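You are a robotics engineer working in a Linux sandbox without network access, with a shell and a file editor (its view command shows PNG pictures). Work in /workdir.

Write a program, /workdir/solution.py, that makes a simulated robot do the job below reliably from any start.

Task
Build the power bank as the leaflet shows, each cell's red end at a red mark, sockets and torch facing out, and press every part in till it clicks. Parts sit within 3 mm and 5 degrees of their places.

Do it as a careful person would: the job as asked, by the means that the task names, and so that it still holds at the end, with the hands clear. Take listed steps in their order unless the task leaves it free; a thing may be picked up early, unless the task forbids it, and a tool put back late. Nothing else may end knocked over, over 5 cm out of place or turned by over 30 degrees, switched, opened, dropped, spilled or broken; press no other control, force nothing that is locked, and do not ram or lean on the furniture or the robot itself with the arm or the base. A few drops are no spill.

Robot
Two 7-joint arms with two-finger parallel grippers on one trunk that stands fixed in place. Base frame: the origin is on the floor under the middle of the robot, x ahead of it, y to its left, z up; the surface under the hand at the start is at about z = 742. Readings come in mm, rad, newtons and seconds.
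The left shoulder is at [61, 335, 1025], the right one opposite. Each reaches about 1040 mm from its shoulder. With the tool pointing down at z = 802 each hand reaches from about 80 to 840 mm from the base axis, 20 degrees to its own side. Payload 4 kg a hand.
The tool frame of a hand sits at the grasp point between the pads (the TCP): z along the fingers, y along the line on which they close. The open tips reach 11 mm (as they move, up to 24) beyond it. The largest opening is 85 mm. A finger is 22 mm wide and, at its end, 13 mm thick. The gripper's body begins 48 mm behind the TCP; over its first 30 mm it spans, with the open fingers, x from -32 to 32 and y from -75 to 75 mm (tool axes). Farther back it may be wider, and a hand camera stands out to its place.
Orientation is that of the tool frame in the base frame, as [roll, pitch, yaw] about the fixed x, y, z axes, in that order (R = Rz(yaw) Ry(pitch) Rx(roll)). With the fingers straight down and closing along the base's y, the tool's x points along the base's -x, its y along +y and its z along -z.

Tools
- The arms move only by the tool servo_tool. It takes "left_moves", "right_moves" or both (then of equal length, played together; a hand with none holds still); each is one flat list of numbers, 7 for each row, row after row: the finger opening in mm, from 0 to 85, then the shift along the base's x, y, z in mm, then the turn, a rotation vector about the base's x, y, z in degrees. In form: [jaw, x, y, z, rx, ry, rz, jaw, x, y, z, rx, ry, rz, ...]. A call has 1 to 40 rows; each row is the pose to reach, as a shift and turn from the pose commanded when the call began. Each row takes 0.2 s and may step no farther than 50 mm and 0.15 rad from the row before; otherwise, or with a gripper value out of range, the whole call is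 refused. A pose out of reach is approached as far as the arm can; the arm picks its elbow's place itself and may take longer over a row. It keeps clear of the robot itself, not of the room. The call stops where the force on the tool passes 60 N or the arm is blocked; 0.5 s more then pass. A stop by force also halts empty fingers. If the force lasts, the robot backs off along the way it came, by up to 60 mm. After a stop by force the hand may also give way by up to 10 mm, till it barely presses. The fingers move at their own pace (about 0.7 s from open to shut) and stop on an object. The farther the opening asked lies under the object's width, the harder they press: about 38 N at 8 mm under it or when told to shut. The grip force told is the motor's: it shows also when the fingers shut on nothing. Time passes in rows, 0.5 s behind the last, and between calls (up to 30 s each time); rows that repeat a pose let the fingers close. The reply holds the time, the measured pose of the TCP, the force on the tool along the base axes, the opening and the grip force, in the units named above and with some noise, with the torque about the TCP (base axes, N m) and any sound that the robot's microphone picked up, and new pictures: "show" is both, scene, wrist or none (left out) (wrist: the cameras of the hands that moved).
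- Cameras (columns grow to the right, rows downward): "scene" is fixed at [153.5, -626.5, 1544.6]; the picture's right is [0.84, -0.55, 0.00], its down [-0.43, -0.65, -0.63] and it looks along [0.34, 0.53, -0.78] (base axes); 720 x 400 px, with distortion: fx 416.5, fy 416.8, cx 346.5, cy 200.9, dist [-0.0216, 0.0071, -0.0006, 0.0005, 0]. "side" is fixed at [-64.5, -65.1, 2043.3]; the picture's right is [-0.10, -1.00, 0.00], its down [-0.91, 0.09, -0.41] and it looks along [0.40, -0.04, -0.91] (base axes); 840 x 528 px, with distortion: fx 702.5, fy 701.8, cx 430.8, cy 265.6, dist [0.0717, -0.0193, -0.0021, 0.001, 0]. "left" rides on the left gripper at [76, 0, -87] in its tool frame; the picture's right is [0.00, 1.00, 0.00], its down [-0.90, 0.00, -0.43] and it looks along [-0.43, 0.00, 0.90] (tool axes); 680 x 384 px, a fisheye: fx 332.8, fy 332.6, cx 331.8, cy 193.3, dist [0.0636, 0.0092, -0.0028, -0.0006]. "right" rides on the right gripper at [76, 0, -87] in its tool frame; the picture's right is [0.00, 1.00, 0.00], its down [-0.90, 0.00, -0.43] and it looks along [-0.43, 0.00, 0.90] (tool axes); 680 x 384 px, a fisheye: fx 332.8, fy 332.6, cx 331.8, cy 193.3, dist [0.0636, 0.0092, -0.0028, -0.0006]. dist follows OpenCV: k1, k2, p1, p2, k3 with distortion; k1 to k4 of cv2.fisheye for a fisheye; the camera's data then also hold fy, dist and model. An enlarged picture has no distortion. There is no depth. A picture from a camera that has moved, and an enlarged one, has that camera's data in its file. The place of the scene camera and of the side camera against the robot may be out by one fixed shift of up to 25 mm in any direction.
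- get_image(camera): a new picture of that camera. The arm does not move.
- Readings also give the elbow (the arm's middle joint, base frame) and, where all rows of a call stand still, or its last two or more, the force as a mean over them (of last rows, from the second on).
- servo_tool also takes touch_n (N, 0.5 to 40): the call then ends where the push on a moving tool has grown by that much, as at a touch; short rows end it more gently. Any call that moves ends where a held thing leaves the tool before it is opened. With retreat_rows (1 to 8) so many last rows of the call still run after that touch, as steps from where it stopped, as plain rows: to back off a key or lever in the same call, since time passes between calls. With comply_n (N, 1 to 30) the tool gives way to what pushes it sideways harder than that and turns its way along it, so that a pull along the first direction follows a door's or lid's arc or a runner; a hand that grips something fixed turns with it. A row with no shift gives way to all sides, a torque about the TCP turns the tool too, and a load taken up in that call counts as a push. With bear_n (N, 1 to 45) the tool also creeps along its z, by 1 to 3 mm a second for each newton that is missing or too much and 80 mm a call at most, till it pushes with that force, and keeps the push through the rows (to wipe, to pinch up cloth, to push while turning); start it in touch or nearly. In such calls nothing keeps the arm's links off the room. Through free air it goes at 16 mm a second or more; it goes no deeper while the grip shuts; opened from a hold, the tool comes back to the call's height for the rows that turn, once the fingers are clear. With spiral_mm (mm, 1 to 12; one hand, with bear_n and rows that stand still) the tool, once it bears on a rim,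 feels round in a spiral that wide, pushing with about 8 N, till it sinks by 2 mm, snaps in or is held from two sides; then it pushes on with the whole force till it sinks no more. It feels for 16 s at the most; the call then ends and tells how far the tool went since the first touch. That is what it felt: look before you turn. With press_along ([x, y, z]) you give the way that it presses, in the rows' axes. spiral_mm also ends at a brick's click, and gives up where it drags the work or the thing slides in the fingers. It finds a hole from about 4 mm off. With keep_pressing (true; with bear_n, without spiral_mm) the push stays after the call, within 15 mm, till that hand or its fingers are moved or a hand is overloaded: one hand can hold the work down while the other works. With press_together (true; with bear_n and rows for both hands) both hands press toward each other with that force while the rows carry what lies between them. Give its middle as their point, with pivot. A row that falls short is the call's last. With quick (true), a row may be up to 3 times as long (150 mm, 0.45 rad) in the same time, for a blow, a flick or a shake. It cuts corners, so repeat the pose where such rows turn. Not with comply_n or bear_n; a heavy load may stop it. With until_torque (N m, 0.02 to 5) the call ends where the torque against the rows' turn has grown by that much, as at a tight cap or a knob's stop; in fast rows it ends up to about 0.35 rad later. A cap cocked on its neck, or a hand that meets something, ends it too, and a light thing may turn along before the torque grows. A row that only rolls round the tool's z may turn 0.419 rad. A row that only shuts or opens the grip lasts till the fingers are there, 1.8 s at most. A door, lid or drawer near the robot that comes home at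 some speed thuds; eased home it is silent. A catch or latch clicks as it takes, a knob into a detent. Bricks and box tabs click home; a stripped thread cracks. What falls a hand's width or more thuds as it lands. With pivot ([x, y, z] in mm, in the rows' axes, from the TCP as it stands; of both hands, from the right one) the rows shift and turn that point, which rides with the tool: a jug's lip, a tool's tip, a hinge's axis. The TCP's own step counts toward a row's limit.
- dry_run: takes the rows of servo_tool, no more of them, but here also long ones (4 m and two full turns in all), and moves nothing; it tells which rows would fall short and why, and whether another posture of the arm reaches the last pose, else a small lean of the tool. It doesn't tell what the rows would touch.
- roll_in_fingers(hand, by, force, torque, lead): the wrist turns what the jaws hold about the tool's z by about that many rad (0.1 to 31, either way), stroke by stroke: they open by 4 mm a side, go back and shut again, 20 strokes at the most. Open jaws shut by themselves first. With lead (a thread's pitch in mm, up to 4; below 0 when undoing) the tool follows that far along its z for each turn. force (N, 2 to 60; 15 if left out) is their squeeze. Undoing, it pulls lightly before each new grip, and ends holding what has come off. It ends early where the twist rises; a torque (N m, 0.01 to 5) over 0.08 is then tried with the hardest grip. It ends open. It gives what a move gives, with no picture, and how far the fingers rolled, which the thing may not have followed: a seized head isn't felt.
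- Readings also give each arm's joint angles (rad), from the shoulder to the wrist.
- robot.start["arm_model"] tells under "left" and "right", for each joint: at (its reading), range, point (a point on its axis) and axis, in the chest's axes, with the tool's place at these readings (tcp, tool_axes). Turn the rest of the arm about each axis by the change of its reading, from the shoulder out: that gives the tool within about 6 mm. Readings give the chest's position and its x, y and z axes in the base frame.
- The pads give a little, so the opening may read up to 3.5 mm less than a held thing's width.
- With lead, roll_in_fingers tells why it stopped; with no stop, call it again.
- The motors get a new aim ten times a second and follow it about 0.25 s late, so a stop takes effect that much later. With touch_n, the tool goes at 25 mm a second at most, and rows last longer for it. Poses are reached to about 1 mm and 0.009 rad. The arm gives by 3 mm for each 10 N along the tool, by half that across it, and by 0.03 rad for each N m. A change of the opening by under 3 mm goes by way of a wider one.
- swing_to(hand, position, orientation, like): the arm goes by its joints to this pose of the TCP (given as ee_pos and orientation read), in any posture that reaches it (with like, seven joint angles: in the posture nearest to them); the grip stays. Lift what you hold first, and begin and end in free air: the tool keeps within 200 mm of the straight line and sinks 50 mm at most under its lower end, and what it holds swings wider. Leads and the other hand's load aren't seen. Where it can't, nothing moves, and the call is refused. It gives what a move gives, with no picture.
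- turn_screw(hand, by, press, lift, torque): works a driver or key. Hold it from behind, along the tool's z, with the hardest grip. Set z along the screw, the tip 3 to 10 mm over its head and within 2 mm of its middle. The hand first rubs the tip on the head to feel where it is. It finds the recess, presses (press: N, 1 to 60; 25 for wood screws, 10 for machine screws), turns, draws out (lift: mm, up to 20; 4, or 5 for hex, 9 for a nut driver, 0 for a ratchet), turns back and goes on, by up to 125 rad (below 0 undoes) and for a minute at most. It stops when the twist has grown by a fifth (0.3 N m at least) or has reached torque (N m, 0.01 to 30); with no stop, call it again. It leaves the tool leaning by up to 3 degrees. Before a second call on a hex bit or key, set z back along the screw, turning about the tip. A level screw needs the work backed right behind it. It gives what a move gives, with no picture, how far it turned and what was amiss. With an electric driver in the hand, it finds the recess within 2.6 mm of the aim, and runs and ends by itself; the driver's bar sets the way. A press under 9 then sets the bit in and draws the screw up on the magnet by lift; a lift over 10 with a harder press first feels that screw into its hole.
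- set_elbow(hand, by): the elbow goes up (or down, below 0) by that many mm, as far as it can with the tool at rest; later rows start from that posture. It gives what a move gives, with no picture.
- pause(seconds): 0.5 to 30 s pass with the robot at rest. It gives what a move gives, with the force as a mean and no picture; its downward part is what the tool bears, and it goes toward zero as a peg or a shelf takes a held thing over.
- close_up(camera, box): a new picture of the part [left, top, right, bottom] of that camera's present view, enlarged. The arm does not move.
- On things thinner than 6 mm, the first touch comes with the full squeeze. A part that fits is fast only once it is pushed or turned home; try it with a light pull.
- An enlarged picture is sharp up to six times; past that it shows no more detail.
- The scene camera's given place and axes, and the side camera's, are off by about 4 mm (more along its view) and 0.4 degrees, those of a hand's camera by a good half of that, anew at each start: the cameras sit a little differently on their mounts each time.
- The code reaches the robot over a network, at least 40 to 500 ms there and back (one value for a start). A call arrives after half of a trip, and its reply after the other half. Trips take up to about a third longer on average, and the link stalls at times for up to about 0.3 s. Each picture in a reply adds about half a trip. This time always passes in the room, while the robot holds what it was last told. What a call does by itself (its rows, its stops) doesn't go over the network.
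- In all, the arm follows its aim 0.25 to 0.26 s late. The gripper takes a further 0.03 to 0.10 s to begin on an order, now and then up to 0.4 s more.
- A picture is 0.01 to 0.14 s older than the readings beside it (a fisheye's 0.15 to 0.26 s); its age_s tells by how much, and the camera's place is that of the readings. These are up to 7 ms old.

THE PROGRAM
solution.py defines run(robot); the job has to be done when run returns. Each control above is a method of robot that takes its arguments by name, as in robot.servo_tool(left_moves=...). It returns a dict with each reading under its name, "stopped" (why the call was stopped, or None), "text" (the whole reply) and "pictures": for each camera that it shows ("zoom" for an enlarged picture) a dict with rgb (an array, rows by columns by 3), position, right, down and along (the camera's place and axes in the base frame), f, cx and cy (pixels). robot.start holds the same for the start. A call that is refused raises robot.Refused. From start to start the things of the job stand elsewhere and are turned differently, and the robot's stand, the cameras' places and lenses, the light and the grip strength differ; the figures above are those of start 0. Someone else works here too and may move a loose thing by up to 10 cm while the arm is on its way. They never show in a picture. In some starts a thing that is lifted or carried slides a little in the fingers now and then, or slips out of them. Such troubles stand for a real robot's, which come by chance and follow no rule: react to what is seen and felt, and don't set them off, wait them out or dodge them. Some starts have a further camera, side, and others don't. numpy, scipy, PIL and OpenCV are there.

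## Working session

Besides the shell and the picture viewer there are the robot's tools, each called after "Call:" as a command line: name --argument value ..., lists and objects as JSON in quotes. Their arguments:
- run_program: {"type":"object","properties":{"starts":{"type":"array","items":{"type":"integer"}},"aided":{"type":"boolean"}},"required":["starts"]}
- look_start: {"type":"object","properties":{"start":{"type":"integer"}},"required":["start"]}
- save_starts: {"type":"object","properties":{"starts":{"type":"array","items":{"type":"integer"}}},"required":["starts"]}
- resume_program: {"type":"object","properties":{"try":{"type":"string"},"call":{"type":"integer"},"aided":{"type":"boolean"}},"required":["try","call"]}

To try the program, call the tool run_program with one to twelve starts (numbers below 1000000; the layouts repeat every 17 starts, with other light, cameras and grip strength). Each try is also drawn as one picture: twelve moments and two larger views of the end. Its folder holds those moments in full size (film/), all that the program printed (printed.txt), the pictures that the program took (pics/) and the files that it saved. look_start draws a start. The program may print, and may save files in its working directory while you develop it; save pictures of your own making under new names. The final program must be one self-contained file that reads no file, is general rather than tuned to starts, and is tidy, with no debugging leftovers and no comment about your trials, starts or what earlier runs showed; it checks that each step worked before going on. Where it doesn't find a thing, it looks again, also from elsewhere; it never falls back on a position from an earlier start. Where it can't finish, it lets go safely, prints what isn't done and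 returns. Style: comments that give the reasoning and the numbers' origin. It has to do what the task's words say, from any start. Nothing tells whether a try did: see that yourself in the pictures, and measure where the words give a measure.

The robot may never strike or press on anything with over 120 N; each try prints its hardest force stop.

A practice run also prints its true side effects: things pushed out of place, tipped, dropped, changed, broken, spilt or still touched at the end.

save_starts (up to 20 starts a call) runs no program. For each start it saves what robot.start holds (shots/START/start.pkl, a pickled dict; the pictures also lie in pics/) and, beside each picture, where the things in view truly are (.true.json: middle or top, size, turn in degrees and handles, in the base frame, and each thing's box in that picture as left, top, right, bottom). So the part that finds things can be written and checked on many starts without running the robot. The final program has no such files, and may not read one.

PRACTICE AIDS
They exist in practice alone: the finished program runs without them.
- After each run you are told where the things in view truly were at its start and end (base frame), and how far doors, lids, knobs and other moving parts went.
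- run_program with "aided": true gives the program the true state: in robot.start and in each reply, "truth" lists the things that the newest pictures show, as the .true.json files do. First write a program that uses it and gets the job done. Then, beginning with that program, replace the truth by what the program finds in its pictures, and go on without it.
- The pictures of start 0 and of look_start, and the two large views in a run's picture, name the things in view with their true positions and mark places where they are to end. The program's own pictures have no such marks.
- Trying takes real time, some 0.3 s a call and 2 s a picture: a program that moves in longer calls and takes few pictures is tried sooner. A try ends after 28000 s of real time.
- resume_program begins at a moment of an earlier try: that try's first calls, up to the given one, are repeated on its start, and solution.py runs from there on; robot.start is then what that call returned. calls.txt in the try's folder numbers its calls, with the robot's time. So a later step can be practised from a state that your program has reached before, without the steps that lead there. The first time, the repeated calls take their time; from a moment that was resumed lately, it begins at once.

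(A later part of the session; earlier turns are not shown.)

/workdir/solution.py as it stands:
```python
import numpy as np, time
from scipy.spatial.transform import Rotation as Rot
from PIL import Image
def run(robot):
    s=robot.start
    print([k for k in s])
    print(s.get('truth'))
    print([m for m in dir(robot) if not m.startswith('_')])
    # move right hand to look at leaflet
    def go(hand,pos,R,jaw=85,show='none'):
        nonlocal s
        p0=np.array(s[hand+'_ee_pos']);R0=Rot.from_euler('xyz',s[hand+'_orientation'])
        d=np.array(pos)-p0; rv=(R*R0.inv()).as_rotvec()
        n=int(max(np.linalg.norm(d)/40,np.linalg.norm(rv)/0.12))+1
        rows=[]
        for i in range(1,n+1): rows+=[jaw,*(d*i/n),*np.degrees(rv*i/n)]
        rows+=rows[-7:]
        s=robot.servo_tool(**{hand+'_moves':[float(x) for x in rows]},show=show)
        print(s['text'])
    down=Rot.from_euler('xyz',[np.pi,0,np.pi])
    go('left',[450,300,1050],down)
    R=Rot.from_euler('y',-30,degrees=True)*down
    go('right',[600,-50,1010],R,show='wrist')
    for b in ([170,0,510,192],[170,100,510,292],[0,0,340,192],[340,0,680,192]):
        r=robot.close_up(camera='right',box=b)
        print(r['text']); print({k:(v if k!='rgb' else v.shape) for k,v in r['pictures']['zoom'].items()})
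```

View /workdir/tmp/a.png

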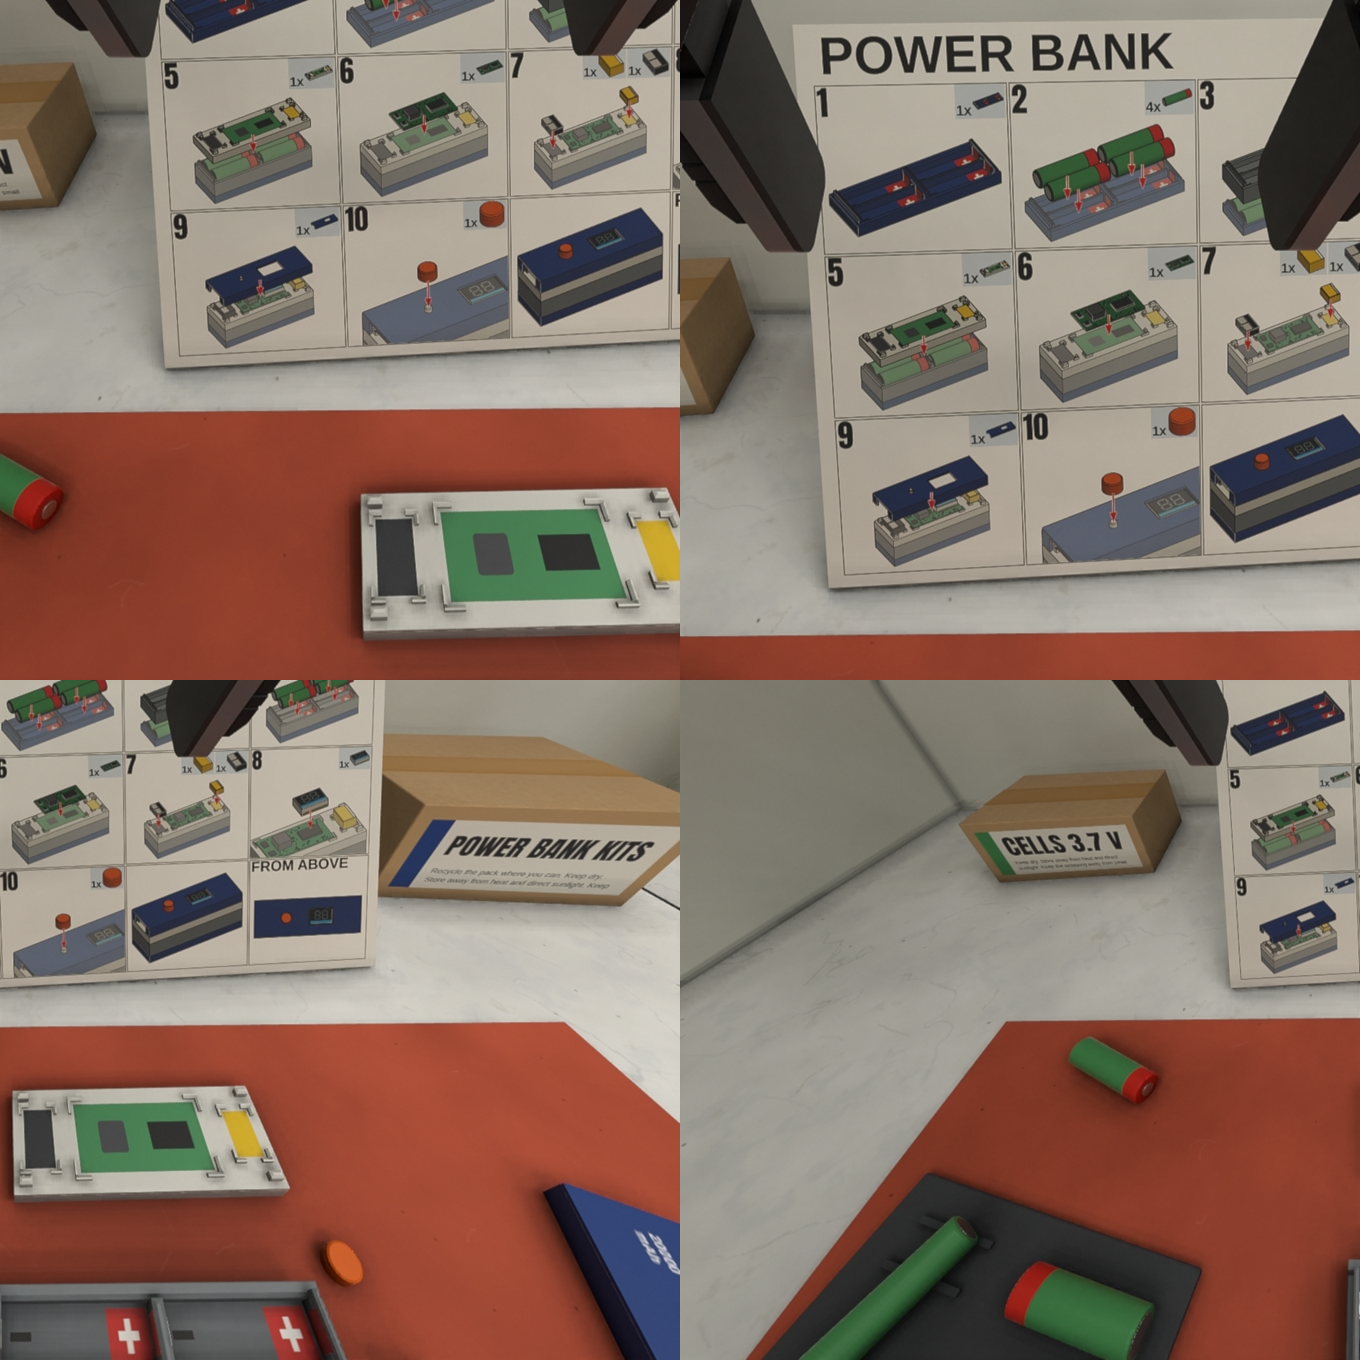

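View /workdir/runs/002_start0/film.png

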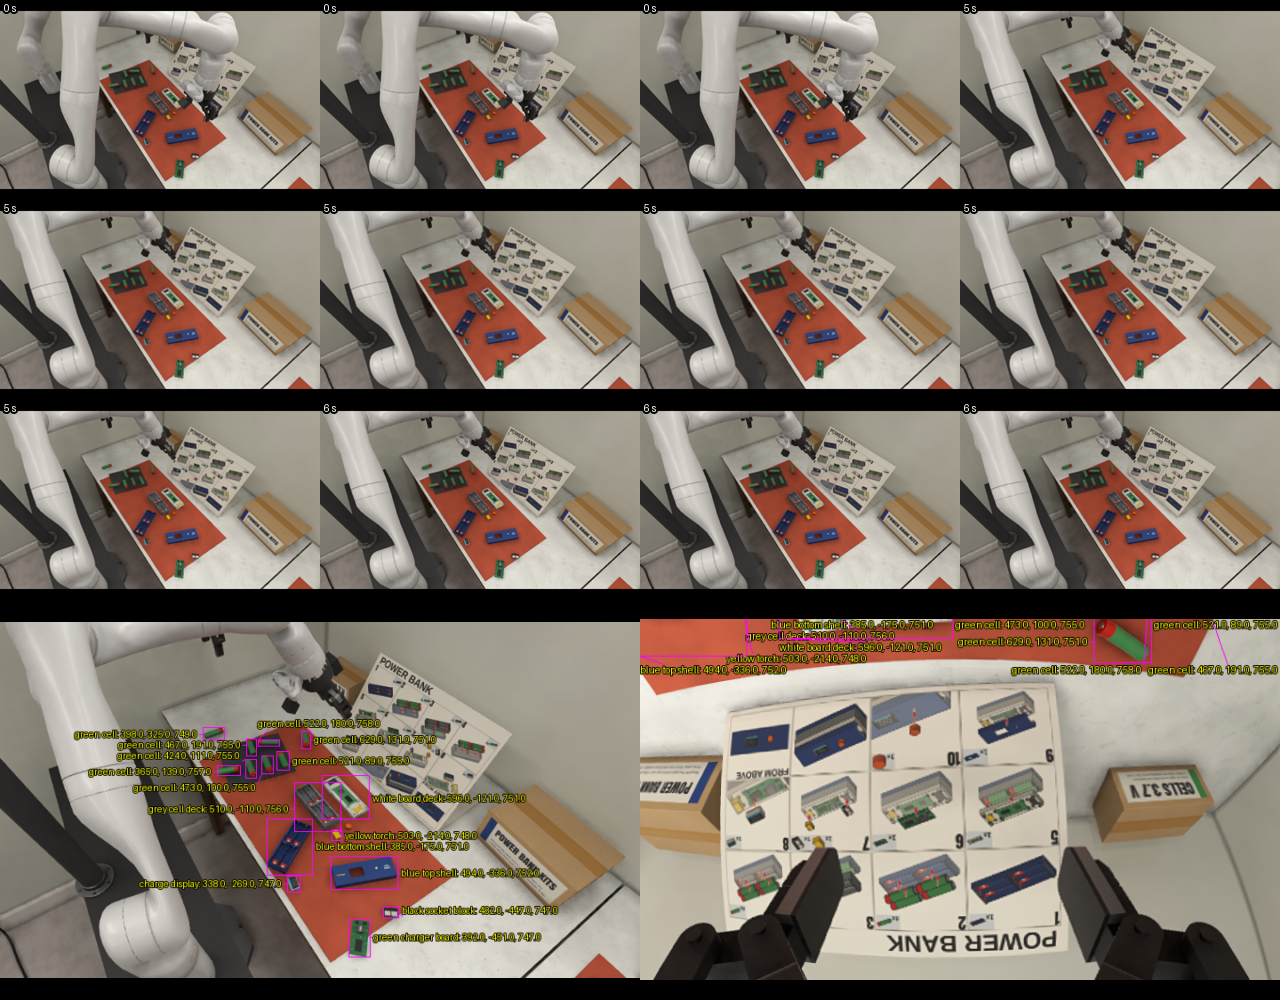

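```bash
cd /workdir; mkdir -p dev; cat > dev/explib.py <<'E'
import numpy as np, time, pickle
from scipy.spatial.transform import Rotation as Rot
from PIL import Image
DOWN=Rot.from_euler('xyz',[np.pi,0,np.pi])
def project(p,X):
    X=np.atleast_2d(X)-p['position']
    x,y,z=X@p['right'],X@p['down'],X@p['along']
    if p.get('model')=='fisheye':
        r=np.hypot(x,y)+1e-9;th=np.arctan2(r,z);k=p['dist']
        d=th*(1+k[0]*th**2+k[1]*th**4+k[2]*th**6+k[3]*th**8)
        return np.c_[p['cx']+p['f']*d*x/r,p['cy']+p['fy']*d*y/r]
    return np.c_[p['cx']+p['f']*x/z,p['cy']+p.get('fy',p['f'])*y/z]
class Bot:
    def __init__(s,robot):
        s.r=robot;s.s=robot.start;s.log=[]
    def go(s,hand,pos,R,jaw=85,show='none',**k):
        p0=np.array(s.s[hand+'_ee_pos']);R0=Rot.from_euler('xyz',s.s[hand+'_orientation'])
        d=np.array(pos)-p0; rv=(R*R0.inv()).as_rotvec()
        n=int(max(np.linalg.norm(d)/40,np.linalg.norm(rv)/0.12))+1
        rows=[]
        for i in range(1,n+1): rows+=[jaw,*(d*i/n),*np.degrees(rv*i/n)]
        rows+=rows[-7:]
        s.s=s.r.servo_tool(**{hand+'_moves':[float(x) for x in rows]},show=show,**k)
        print(hand,np.round(pos),s.s[hand+'_ee_pos'],s.s['stopped'])
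        return s.s
    def zoom(s,hand,pic,X,half,name):
        u=project(pic,X)[0]
        b=[u[0]-half,u[1]-half,u[0]+half,u[1]+half]
        r=s.r.close_up(camera=hand,box=[int(round(x)) for x in b])
        z=r['pictures']['zoom']
        Image.fromarray(z['rgb']).save(name+'.png')
        pickle.dump(z,open(name+'.pkl','wb'))
        print(name,r['text'],z['rgb'].shape)
        return z
E
cat dev/explib.py > solution.py; cat >> solution.py <<'E'
def run(robot):
    b=Bot(robot)
    b.go('left',[450,330,1050],DOWN)
    R=Rot.from_euler('y',-50,degrees=True)*DOWN
    s=b.go('right',[620,-50,1040],R,show='wrist')
    Image.fromarray(s['pictures']['right']['rgb']).save('leaf.png')
    for j,(v0,v1) in enumerate([(10,100),(85,175),(160,250)]):
        for i,(u0,u1) in enumerate([(110,230),(200,320),(290,410),(380,500)]):
            r=robot.close_up(camera='right',box=[u0,v0,u1,v1])
            Image.fromarray(r['pictures']['zoom']['rgb']).rotate(180).save(f'leaf{j}{i}.png')
    T={t['name']:t for t in robot.start['truth']}
    T['button']={'centre':[543,-217,746],'size':[30,30,10]}
    b.go('right',[500,-150,950],DOWN)
    for n,t in T.items():
        if n=='green cell': continue
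        c=np.array(t['centre'])
        big=t['size'][0]>100
        # camera looks straight down on the part
        R=Rot.from_euler('y',25.5,degrees=True)*DOWN
        cam=c+[0,0,250 if big else 190]
        s=b.go('right',cam-R.apply([76,0,-87]),R,show='wrist')
        b.zoom('right',s['pictures']['right'],c,110 if big else (80 if t['size'][0]>50 else 50),n.replace(' ','_'))
E
```

```text
(no output)
```

Call:
run_program --starts '[0]' --aided true

```text
start 0: the program crashed; ended at 21 s after 21 calls; force stops 0; side effects: none; picture: runs/003_start0/film.png
truly, at the start (base frame, mm): blue bottom shell middle [385.0, -175.0, 751.0], turned -150.0 degrees; green cell middle [398.0, 325.0, 749.0], turned -3.0 degrees; green cell middle [467.0, 191.0, 755.0], turned 77.0 degrees; green cell middle [522.0, 180.0, 758.0], turned 148.0 degrees; green cell middle [629.0, 131.0, 751.0], turned -113.0 degrees; grey cell deck middle [510.0, -110.0, 756.0], turned -90.0 degrees; green cell middle [365.0, 139.0, 757.0], turned -28.0 degrees; green cell middle [424.0, 111.0, 755.0], turned -103.0 degrees; green cell middle [473.0, 100.0, 755.0], turned -103.0 degrees; green cell middle [521.0, 89.0, 755.0], turned 77.0 degrees; white board deck middle [596.0, -121.0, 751.0], turned -89.0 degrees; green charger board middle [392.0, -451.0, 747.0], turned -134.0 degrees; black socket block middle [482.0, -447.0, 747.0], turned 51.0 degrees; yellow torch middle [503.0, -214.0, 748.0], turned -10.0 degrees; charge display middle [338.0, -269.0, 747.0], turned -103.0 degrees; blue top shell middle [494.0, -336.0, 752.0], turned 158.0 degrees
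truly, at the end (base frame, mm): blue bottom shell middle [385.0, -175.0, 751.0], turned -150.0 degrees; green cell middle [398.0, 325.0, 749.0], turned -3.0 degrees; green cell middle [467.0, 191.0, 755.0], turned 77.0 degrees; green cell middle [522.0, 180.0, 758.0], turned 148.0 degrees; green cell middle [629.0, 131.0, 751.0], turned -113.0 degrees; grey cell deck middle [510.0, -110.0, 756.0], turned -90.0 degrees; green cell middle [365.0, 139.0, 757.0], turned -28.0 degrees; green cell middle [424.0, 111.0, 755.0], turned -103.0 degrees; green cell middle [473.0, 100.0, 755.0], turned -103.0 degrees; green cell middle [521.0, 89.0, 755.0], turned 77.0 degrees; white board deck middle [596.0, -121.0, 751.0], turned -89.0 degrees; green charger board middle [392.0, -451.0, 747.0], turned -134.0 degrees; black socket block middle [482.0, -447.0, 747.0], turned 51.0 degrees; yellow torch middle [503.0, -214.0, 748.0], turned -10.0 degrees; charge display middle [338.0, -269.0, 747.0], turned -103.0 degrees; blue top shell middle [494.0, -336.0, 752.0], turned 158.0 degrees
left [ 450  330 1050] [447.0, 327.8, 1049.6] None
right [ 620  -50 1040] [619.6, -47.6, 1039.4] None
right [ 500 -150  950] [500.7, -151.9, 951.3] None
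right [ 416. -175.  890.] [415.0, -175.9, 889.3] None
blue_bottom_shell 2.90 times; it has an f, cx and cy of its own (680, 680, 3)
right [ 541. -110.  895.] [542.1, -110.0, 894.2] None
grey_cell_deck 2.91 times; it has an f, cx and cy of its own (680, 680, 3)
right [ 627. -121.  890.] [560.6, -113.4, 892.7] None
Traceback (most recent call last):
  File "solution.py", line 56, in run
    b.zoom('right',s['pictures']['right'],c,110 if big else (80 if t['size'][0]>50 else 50),n.replace(' ','_'))
    ~~~~~~^^^^^^^^^^^^^^^^^^^^^^^^^^^^^^^^^^^^^^^^^^^^^^^^^^^^^^^^^^^^^^^^^^^^^^^^^^^^^^^^^^^^^^^^^^^^^^^^^^^^^
  File "solution.py", line 29, in zoom
    r=s.r.close_up(camera=hand,box=[int(round(x)) for x in b])
Refused: 388 is not a number from 0 to 384
```

```bash
cd /workdir/runs/003_start0; ls; python3 -c "
from PIL import Image
import glob
im=Image.new('RGB',(2040,1600))
for j in range(3):
  for i in range(4):
    a=Image.open(f'leaf{j}{i}.png'); a.thumbnail((510,510))
    im.paste(a,(510*(3-i),510*(2-j)))
im.save('/workdir/tmp/a.png')"
```

```text
blue_bottom_shell.pkl
blue_bottom_shell.png
calls.txt
film
film.png
grey_cell_deck.pkl
grey_cell_deck.png
leaf.png
leaf00.png
leaf01.png
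leaf02.png
leaf03.png
leaf10.png
leaf11.png
leaf12.png
leaf13.png
leaf20.png
leaf21.png
leaf22.png
leaf23.png
pics
printed.txt
solution.py
```

View /workdir/tmp/a.png

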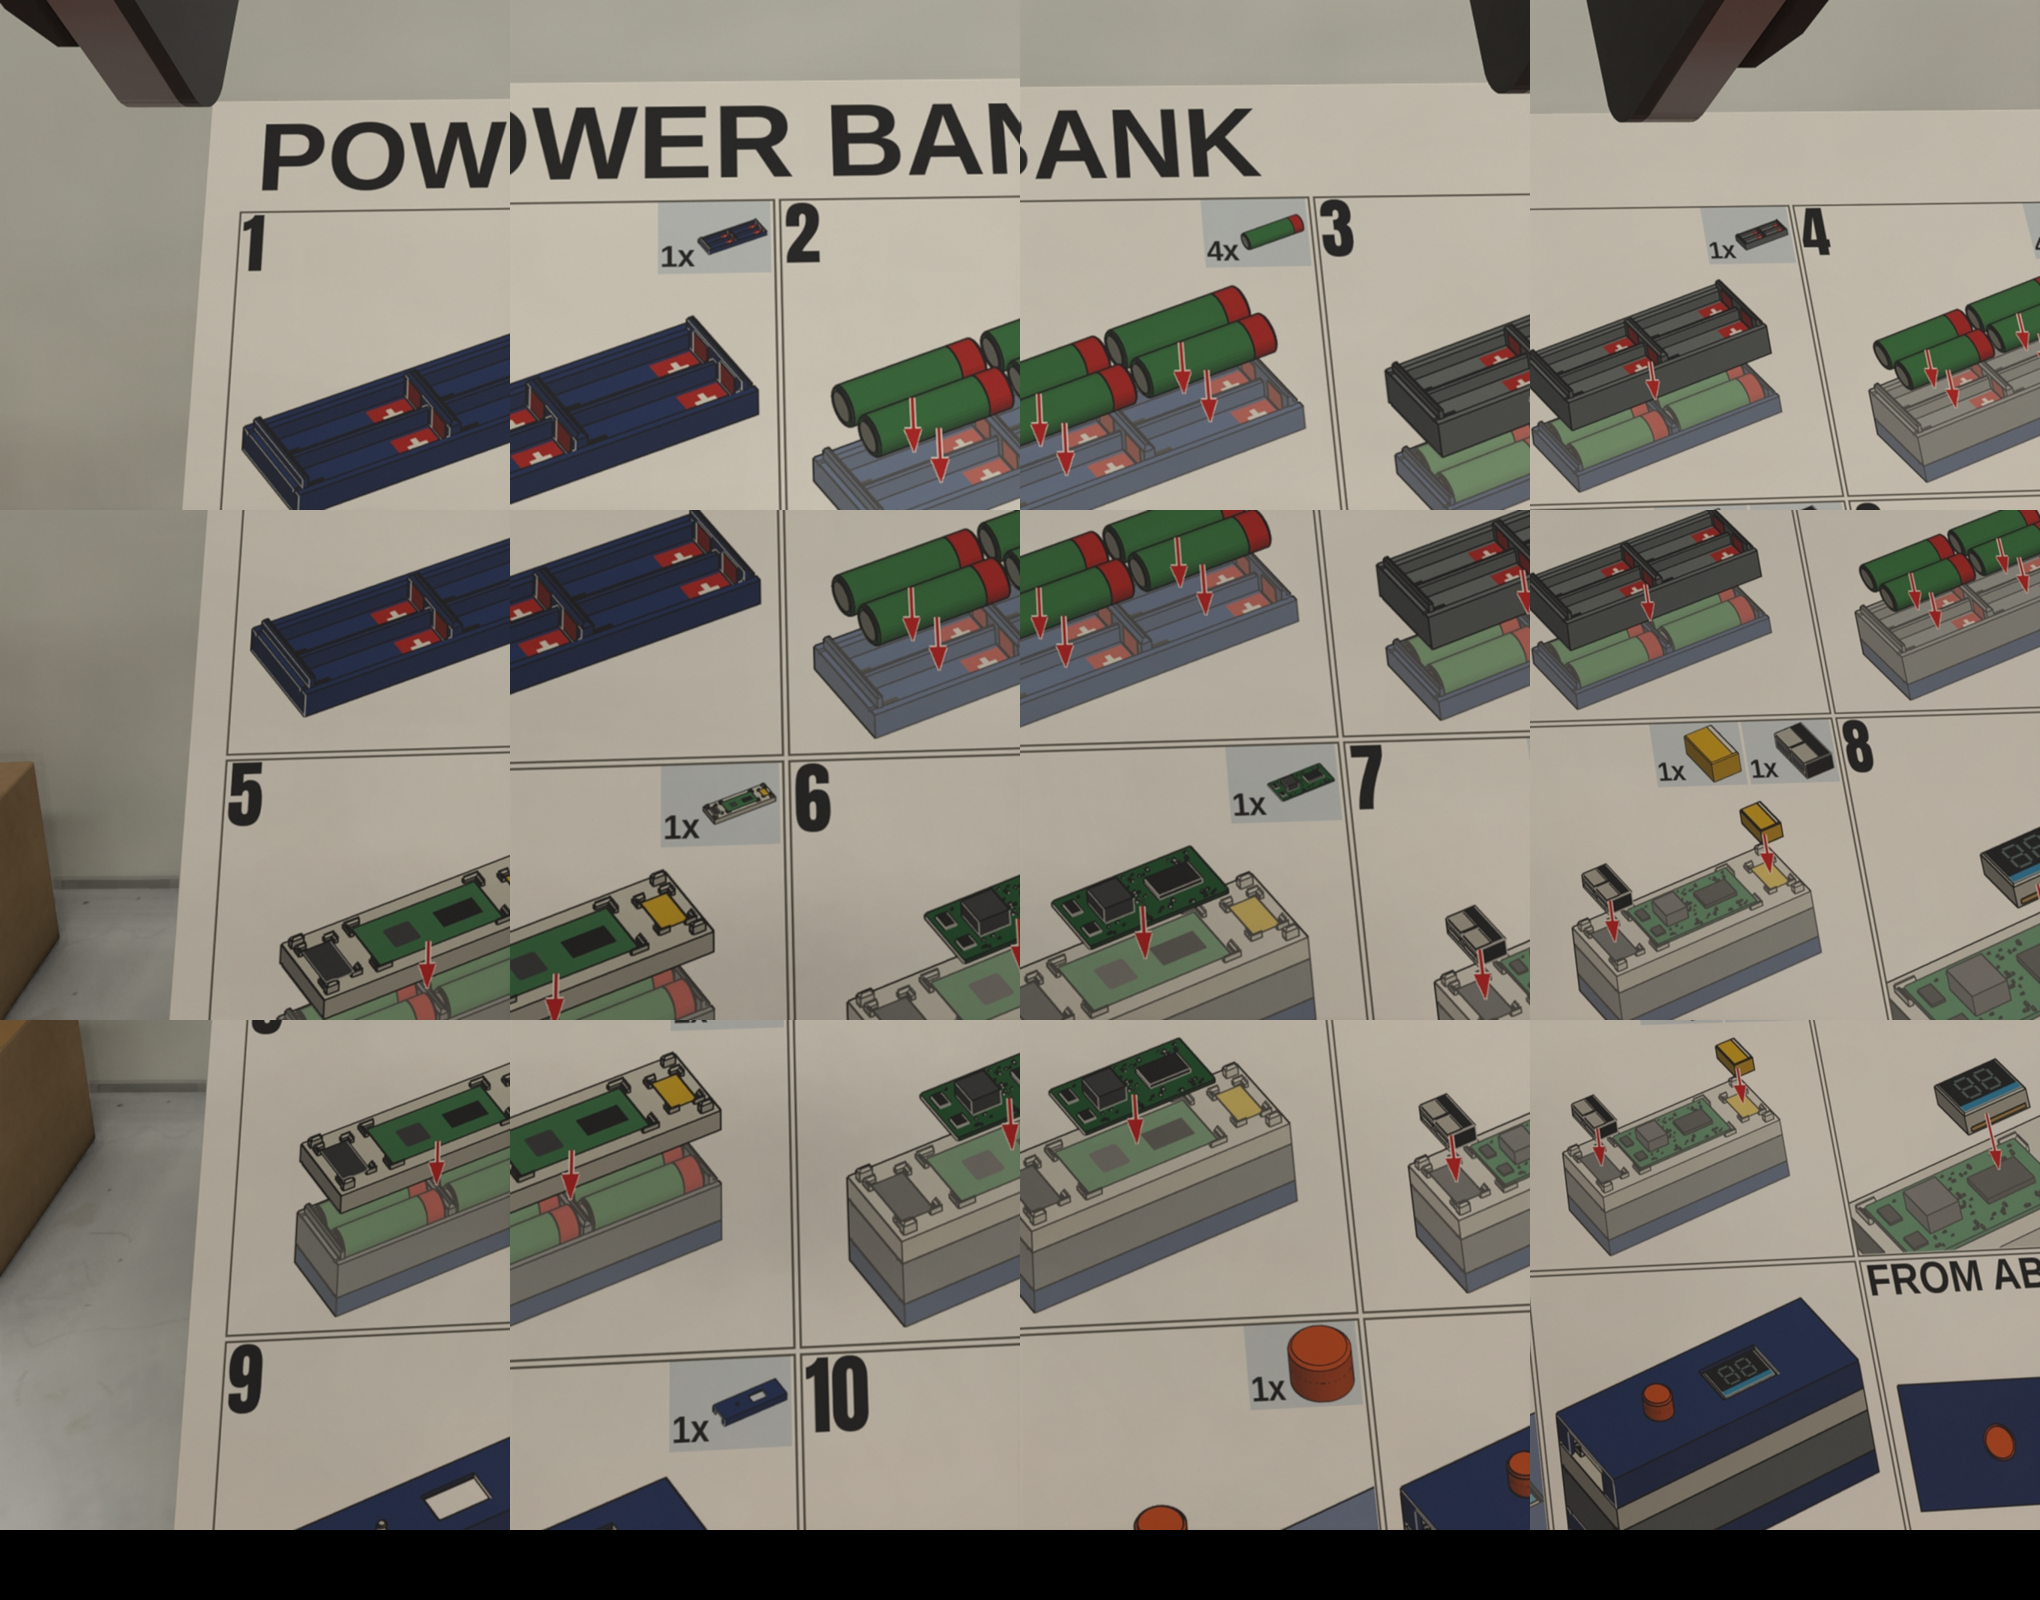

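```bash
cd /workdir; sed -i 's/b=\[u\[0\]-half,u\[1\]-half,u\[0\]+half,u\[1\]+half\]/b=[max(0,u[0]-half),max(0,u[1]-half),min(680,u[0]+half),min(384,u[1]+half)]/' dev/explib.py; cat dev/explib.py > solution.py; cat >> solution.py <<'E'
def run(robot):
    b=Bot(robot)
    b.go('left',[450,330,1050],DOWN)
    R=Rot.from_euler('y',-50,degrees=True)*DOWN
    s=b.go('right',[620,-130,1040],R,show='wrist')
    for j,bx in enumerate([(230,10,330,110),(170,20,270,120),(170,0,270,70),(230,0,330,70)]):
        r=robot.close_up(camera='right',box=list(bx))
        Image.fromarray(r['pictures']['zoom']['rgb']).rotate(180).save(f'leaf{j}.png')
    T={t['name']:t for t in robot.start['truth']}
    T['button']={'centre':[543,-217,746],'size':[30,30,10],'yaw':0}
    b.go('right',[500,-150,950],DOWN)
    for n,t in T.items():
        if n=='green cell': continue
        c=np.array(t['centre'])
        big=t['size'][0]>100
        for k,(yaw,off) in enumerate([(0,20),(80,110),(-80,110)]):
            R=Rot.from_euler('z',yaw,degrees=True)*DOWN
            cam=c+[0,0,200 if big else 150]+R.apply([off,0,0])
            s=b.go('right',cam-R.apply([76,0,-87]),R,show='wrist')
            b.zoom('right',s['pictures']['right'],c,130 if big else (90 if t['size'][0]>50 else 50),n.replace(' ','_')+str(k))
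        b.go('right',s['right_ee_pos'],DOWN)
E
```

```text
(no output)
```

Call:
run_program --starts '[0]' --aided true

```text
start 0: the program ran to its end; ended at 142 s after 70 calls; force stops 0; side effects: none; picture: runs/004_start0/film.png
truly, at the start (base frame, mm): blue bottom shell middle [385.0, -175.0, 751.0], turned -150.0 degrees; green cell middle [398.0, 325.0, 749.0], turned -3.0 degrees; green cell middle [467.0, 191.0, 755.0], turned 77.0 degrees; green cell middle [522.0, 180.0, 758.0], turned 148.0 degrees; green cell middle [629.0, 131.0, 751.0], turned -113.0 degrees; grey cell deck middle [510.0, -110.0, 756.0], turned -90.0 degrees; green cell middle [365.0, 139.0, 757.0], turned -28.0 degrees; green cell middle [424.0, 111.0, 755.0], turned -103.0 degrees; green cell middle [473.0, 100.0, 755.0], turned -103.0 degrees; green cell middle [521.0, 89.0, 755.0], turned 77.0 degrees; white board deck middle [596.0, -121.0, 751.0], turned -89.0 degrees; green charger board middle [392.0, -451.0, 747.0], turned -134.0 degrees; black socket block middle [482.0, -447.0, 747.0], turned 51.0 degrees; yellow torch middle [503.0, -214.0, 748.0], turned -10.0 degrees; charge display middle [338.0, -269.0, 747.0], turned -103.0 degrees; blue top shell middle [494.0, -336.0, 752.0], turned 158.0 degrees
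truly, at the end (base frame, mm): blue bottom shell middle [385.0, -175.0, 751.0], turned -150.0 degrees; green cell middle [398.0, 325.0, 749.0], turned -3.0 degrees; green cell middle [467.0, 191.0, 755.0], turned 77.0 degrees; green cell middle [522.0, 180.0, 758.0], turned 148.0 degrees; green cell middle [629.0, 131.0, 751.0], turned -113.0 degrees; grey cell deck middle [510.0, -110.0, 756.0], turned -90.0 degrees; green cell middle [365.0, 139.0, 757.0], turned -28.0 degrees; green cell middle [424.0, 111.0, 755.0], turned -103.0 degrees; green cell middle [473.0, 100.0, 755.0], turned -103.0 degrees; green cell middle [521.0, 89.0, 755.0], turned 77.0 degrees; white board deck middle [596.0, -121.0, 751.0], turned -89.0 degrees; green charger board middle [392.0, -451.0, 747.0], turned -134.0 degrees; black socket block middle [482.0, -447.0, 747.0], turned 51.0 degrees; yellow torch middle [503.0, -214.0, 748.0], turned -10.0 degrees; charge display middle [338.0, -269.0, 747.0], turned -103.0 degrees; blue top shell middle [494.0, -336.0, 752.0], turned 158.0 degrees
[385.8, -485.6, 808.2] None
green_charger_board1 3.48 times; it has an f, cx and cy of its own (680, 680, 3)
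right [ 386. -418.  810.] [386.8, -417.1, 808.5] None
green_charger_board2 3.48 times; it has an f, cx and cy of its own (680, 680, 3)
right [ 387. -417.  808.] [386.5, -417.1, 808.7] None
right [ 538. -447.  810.] [539.8, -447.6, 809.6] None
black_socket_block0 6.11 times; it has an f, cx and cy of its own (680, 680, 3)
right [ 476. -480.  810.] [474.0, -479.4, 810.5] None
black_socket_block1 6.52 times; it has an f, cx and cy of its own (680, 680, 3)
right [ 476. -414.  810.] [476.0, -416.1, 809.7] None
black_socket_block2 6.52 times; it has an f, cx and cy of its own (680, 680, 3)
right [ 476. -416.  810.] [476.3, -415.0, 809.9] None
right [ 559. -214.  811.] [559.3, -213.6, 810.7] None
yellow_torch0 6.16 times; it has an f, cx and cy of its own (680, 680, 3)
right [ 497. -247.  811.] [495.9, -248.0, 810.9] None
yellow_torch1 6.51 times; it has an f, cx and cy of its own (680, 680, 3)
right [ 497. -181.  811.] [494.7, -195.7, 812.3] None
yellow_torch2 6.61 times; it has an f, cx and cy of its own (680, 680, 3)
right [ 495. -196.  812.] [494.8, -196.7, 812.2] None
right [ 394. -269.  810.] [394.8, -267.2, 810.1] None
charge_display0 6.13 times; it has an f, cx and cy of its own (680, 680, 3)
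right [ 332. -302.  810.] [331.2, -304.6, 811.0] None
charge_display1 6.50 times; it has an f, cx and cy of its own (680, 680, 3)
right [ 332. -236.  810.] [331.2, -239.6, 809.4] None
charge_display2 6.53 times; it has an f, cx and cy of its own (680, 680, 3)
right [ 331. -240.  809.] [330.4, -238.8, 808.6] None
right [ 550. -336.  865.] [549.9, -338.1, 866.0] None
blue_top_shell0 2.27 times; it has an f, cx and cy of its own (680, 680, 3)
right [ 488. -369.  865.] [489.6, -367.5, 865.1] None
blue_top_shell1 2.37 times; it has an f, cx and cy of its own (680, 680, 3)
right [ 488. -303.  865.] [485.3, -311.6, 864.7] None
blue_top_shell2 2.38 times; it has an f, cx and cy of its own (680, 680, 3)
right [ 485. -312.  865.] [485.9, -311.1, 864.1] None
right [ 599. -217.  809.] [597.0, -216.1, 808.4] None
button0 6.21 times; it has an f, cx and cy of its own (680, 680, 3)
right [ 537. -250.  809.] [537.8, -251.6, 809.5] None
button1 6.51 times; it has an f, cx and cy of its own (680, 680, 3)
right [ 537. -184.  809.] [537.3, -200.5, 810.3] None
button2 6.62 times; it has an f, cx and cy of its own (680, 680, 3)
right [ 537. -200.  810.] [538.1, -200.2, 809.9] None
```

```bash
cd /workdir; cat > dev/mont.py <<'E'
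import sys
from PIL import Image, ImageDraw
out,cols,size=sys.argv[1],int(sys.argv[2]),int(sys.argv[3]);fs=sys.argv[4:]
ims=[Image.open(f).convert('RGB') for f in fs]
h=int(size*max(a.height/a.width for a in ims))
rows=(len(fs)+cols-1)//cols
im=Image.new('RGB',(cols*size,rows*h))
for i,(f,a) in enumerate(zip(fs,ims)):
    a=a.resize((size,int(size*a.height/a.width)),Image.LANCZOS)
    ImageDraw.Draw(a).text((3,3),f.split('/')[-1],fill=(0,255,255))
    im.paste(a,(size*(i%cols),h*(i//cols)))
im.save(out)
E
cd runs/004_start0; head -40 printed.txt; python3 ../../dev/mont.py ../../tmp/a.png 3 660 blue_bottom*.png grey*.png white*.png; python3 ../../dev/mont.py ../../tmp/b.png 3 560 green_ch*.png black*.png yellow*.png;  python3 ../../dev/mont.py ../../tmp/c.png 3 560 charge*.png blue_top*.png button*.png; python3 ../../dev/mont.py ../../tmp/d.png 2 680 leaf*.png
```

```text
left [ 450  330 1050] [447.1, 327.5, 1049.4] None
right [ 620 -130 1040] [620.5, -126.8, 1039.5] None
right [ 500 -150  950] [499.3, -152.9, 950.7] None
right [ 441. -175.  864.] [439.8, -175.1, 866.0] None
blue_bottom_shell0 2.27 times; it has an f, cx and cy of its own (680, 680, 3)
right [ 379. -208.  864.] [380.4, -209.1, 861.6] None
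blue_bottom_shell1 2.36 times; it has an f, cx and cy of its own (680, 680, 3)
right [ 379. -142.  864.] [379.0, -156.0, 863.4] None
blue_bottom_shell2 2.37 times; it has an f, cx and cy of its own (680, 680, 3)
right [ 379. -156.  863.] [378.2, -156.2, 863.5] None
right [ 566. -110.  869.] [566.3, -108.8, 870.5] None
grey_cell_deck0 2.27 times; it has an f, cx and cy of its own (680, 680, 3)
right [ 504. -143.  869.] [504.6, -144.4, 866.9] None
grey_cell_deck1 2.36 times; it has an f, cx and cy of its own (680, 680, 3)
right [504. -77. 869.] [504.3, -100.2, 868.8] None
grey_cell_deck2 2.37 times; it has an f, cx and cy of its own (680, 680, 3)
right [ 504. -100.  869.] [504.9, -99.3, 869.6] None
right [ 652. -121.  864.] [650.6, -122.4, 862.6] None
white_board_deck0 2.27 times; it has an f, cx and cy of its own (680, 680, 3)
right [ 590. -154.  864.] [591.9, -152.4, 864.9] None
white_board_deck1 2.37 times; it has an f, cx and cy of its own (680, 680, 3)
right [590. -88. 864.] [590.6, -113.5, 864.4] None
white_board_deck2 2.37 times; it has an f, cx and cy of its own (680, 680, 3)
right [ 591. -114.  864.] [589.9, -113.3, 863.7] None
right [ 448. -451.  810.] [448.1, -450.2, 813.1] None
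green_charger_board0 3.36 times; it has an f, cx and cy of its own (680, 680, 3)
right [ 386. -484.  810.] [385.8, -485.6, 808.2] None
green_charger_board1 3.48 times; it has an f, cx and cy of its own (680, 680, 3)
right [ 386. -418.  810.] [386.8, -417.1, 808.5] None
green_charger_board2 3.48 times; it has an f, cx and cy of its own (680, 680, 3)
right [ 387. -417.  808.] [386.5, -417.1, 808.7] None
right [ 538. -447.  810.] [539.8, -447.6, 809.6] None
black_socket_block0 6.11 times; it has an f, cx and cy of its own (680, 680, 3)
right [ 476. -480.  810.] [474.0, -479.4, 810.5] None
black_socket_block1 6.52 times; it has an f, cx and cy of its own (680, 680, 3)
right [ 476. -414.  810.] [476.0, -416.1, 809.7] None
black_socket_block2 6.52 times; it has an f, cx and cy of its own (680, 680, 3)
right [ 476. -416.  810.] [476.3, -415.0, 809.9] None
right [ 559. -214.  811.] [559.3, -213.6, 810.7] None
yellow_torch0 6.16 times; it has an f, cx and cy of its own (680, 680, 3)
```

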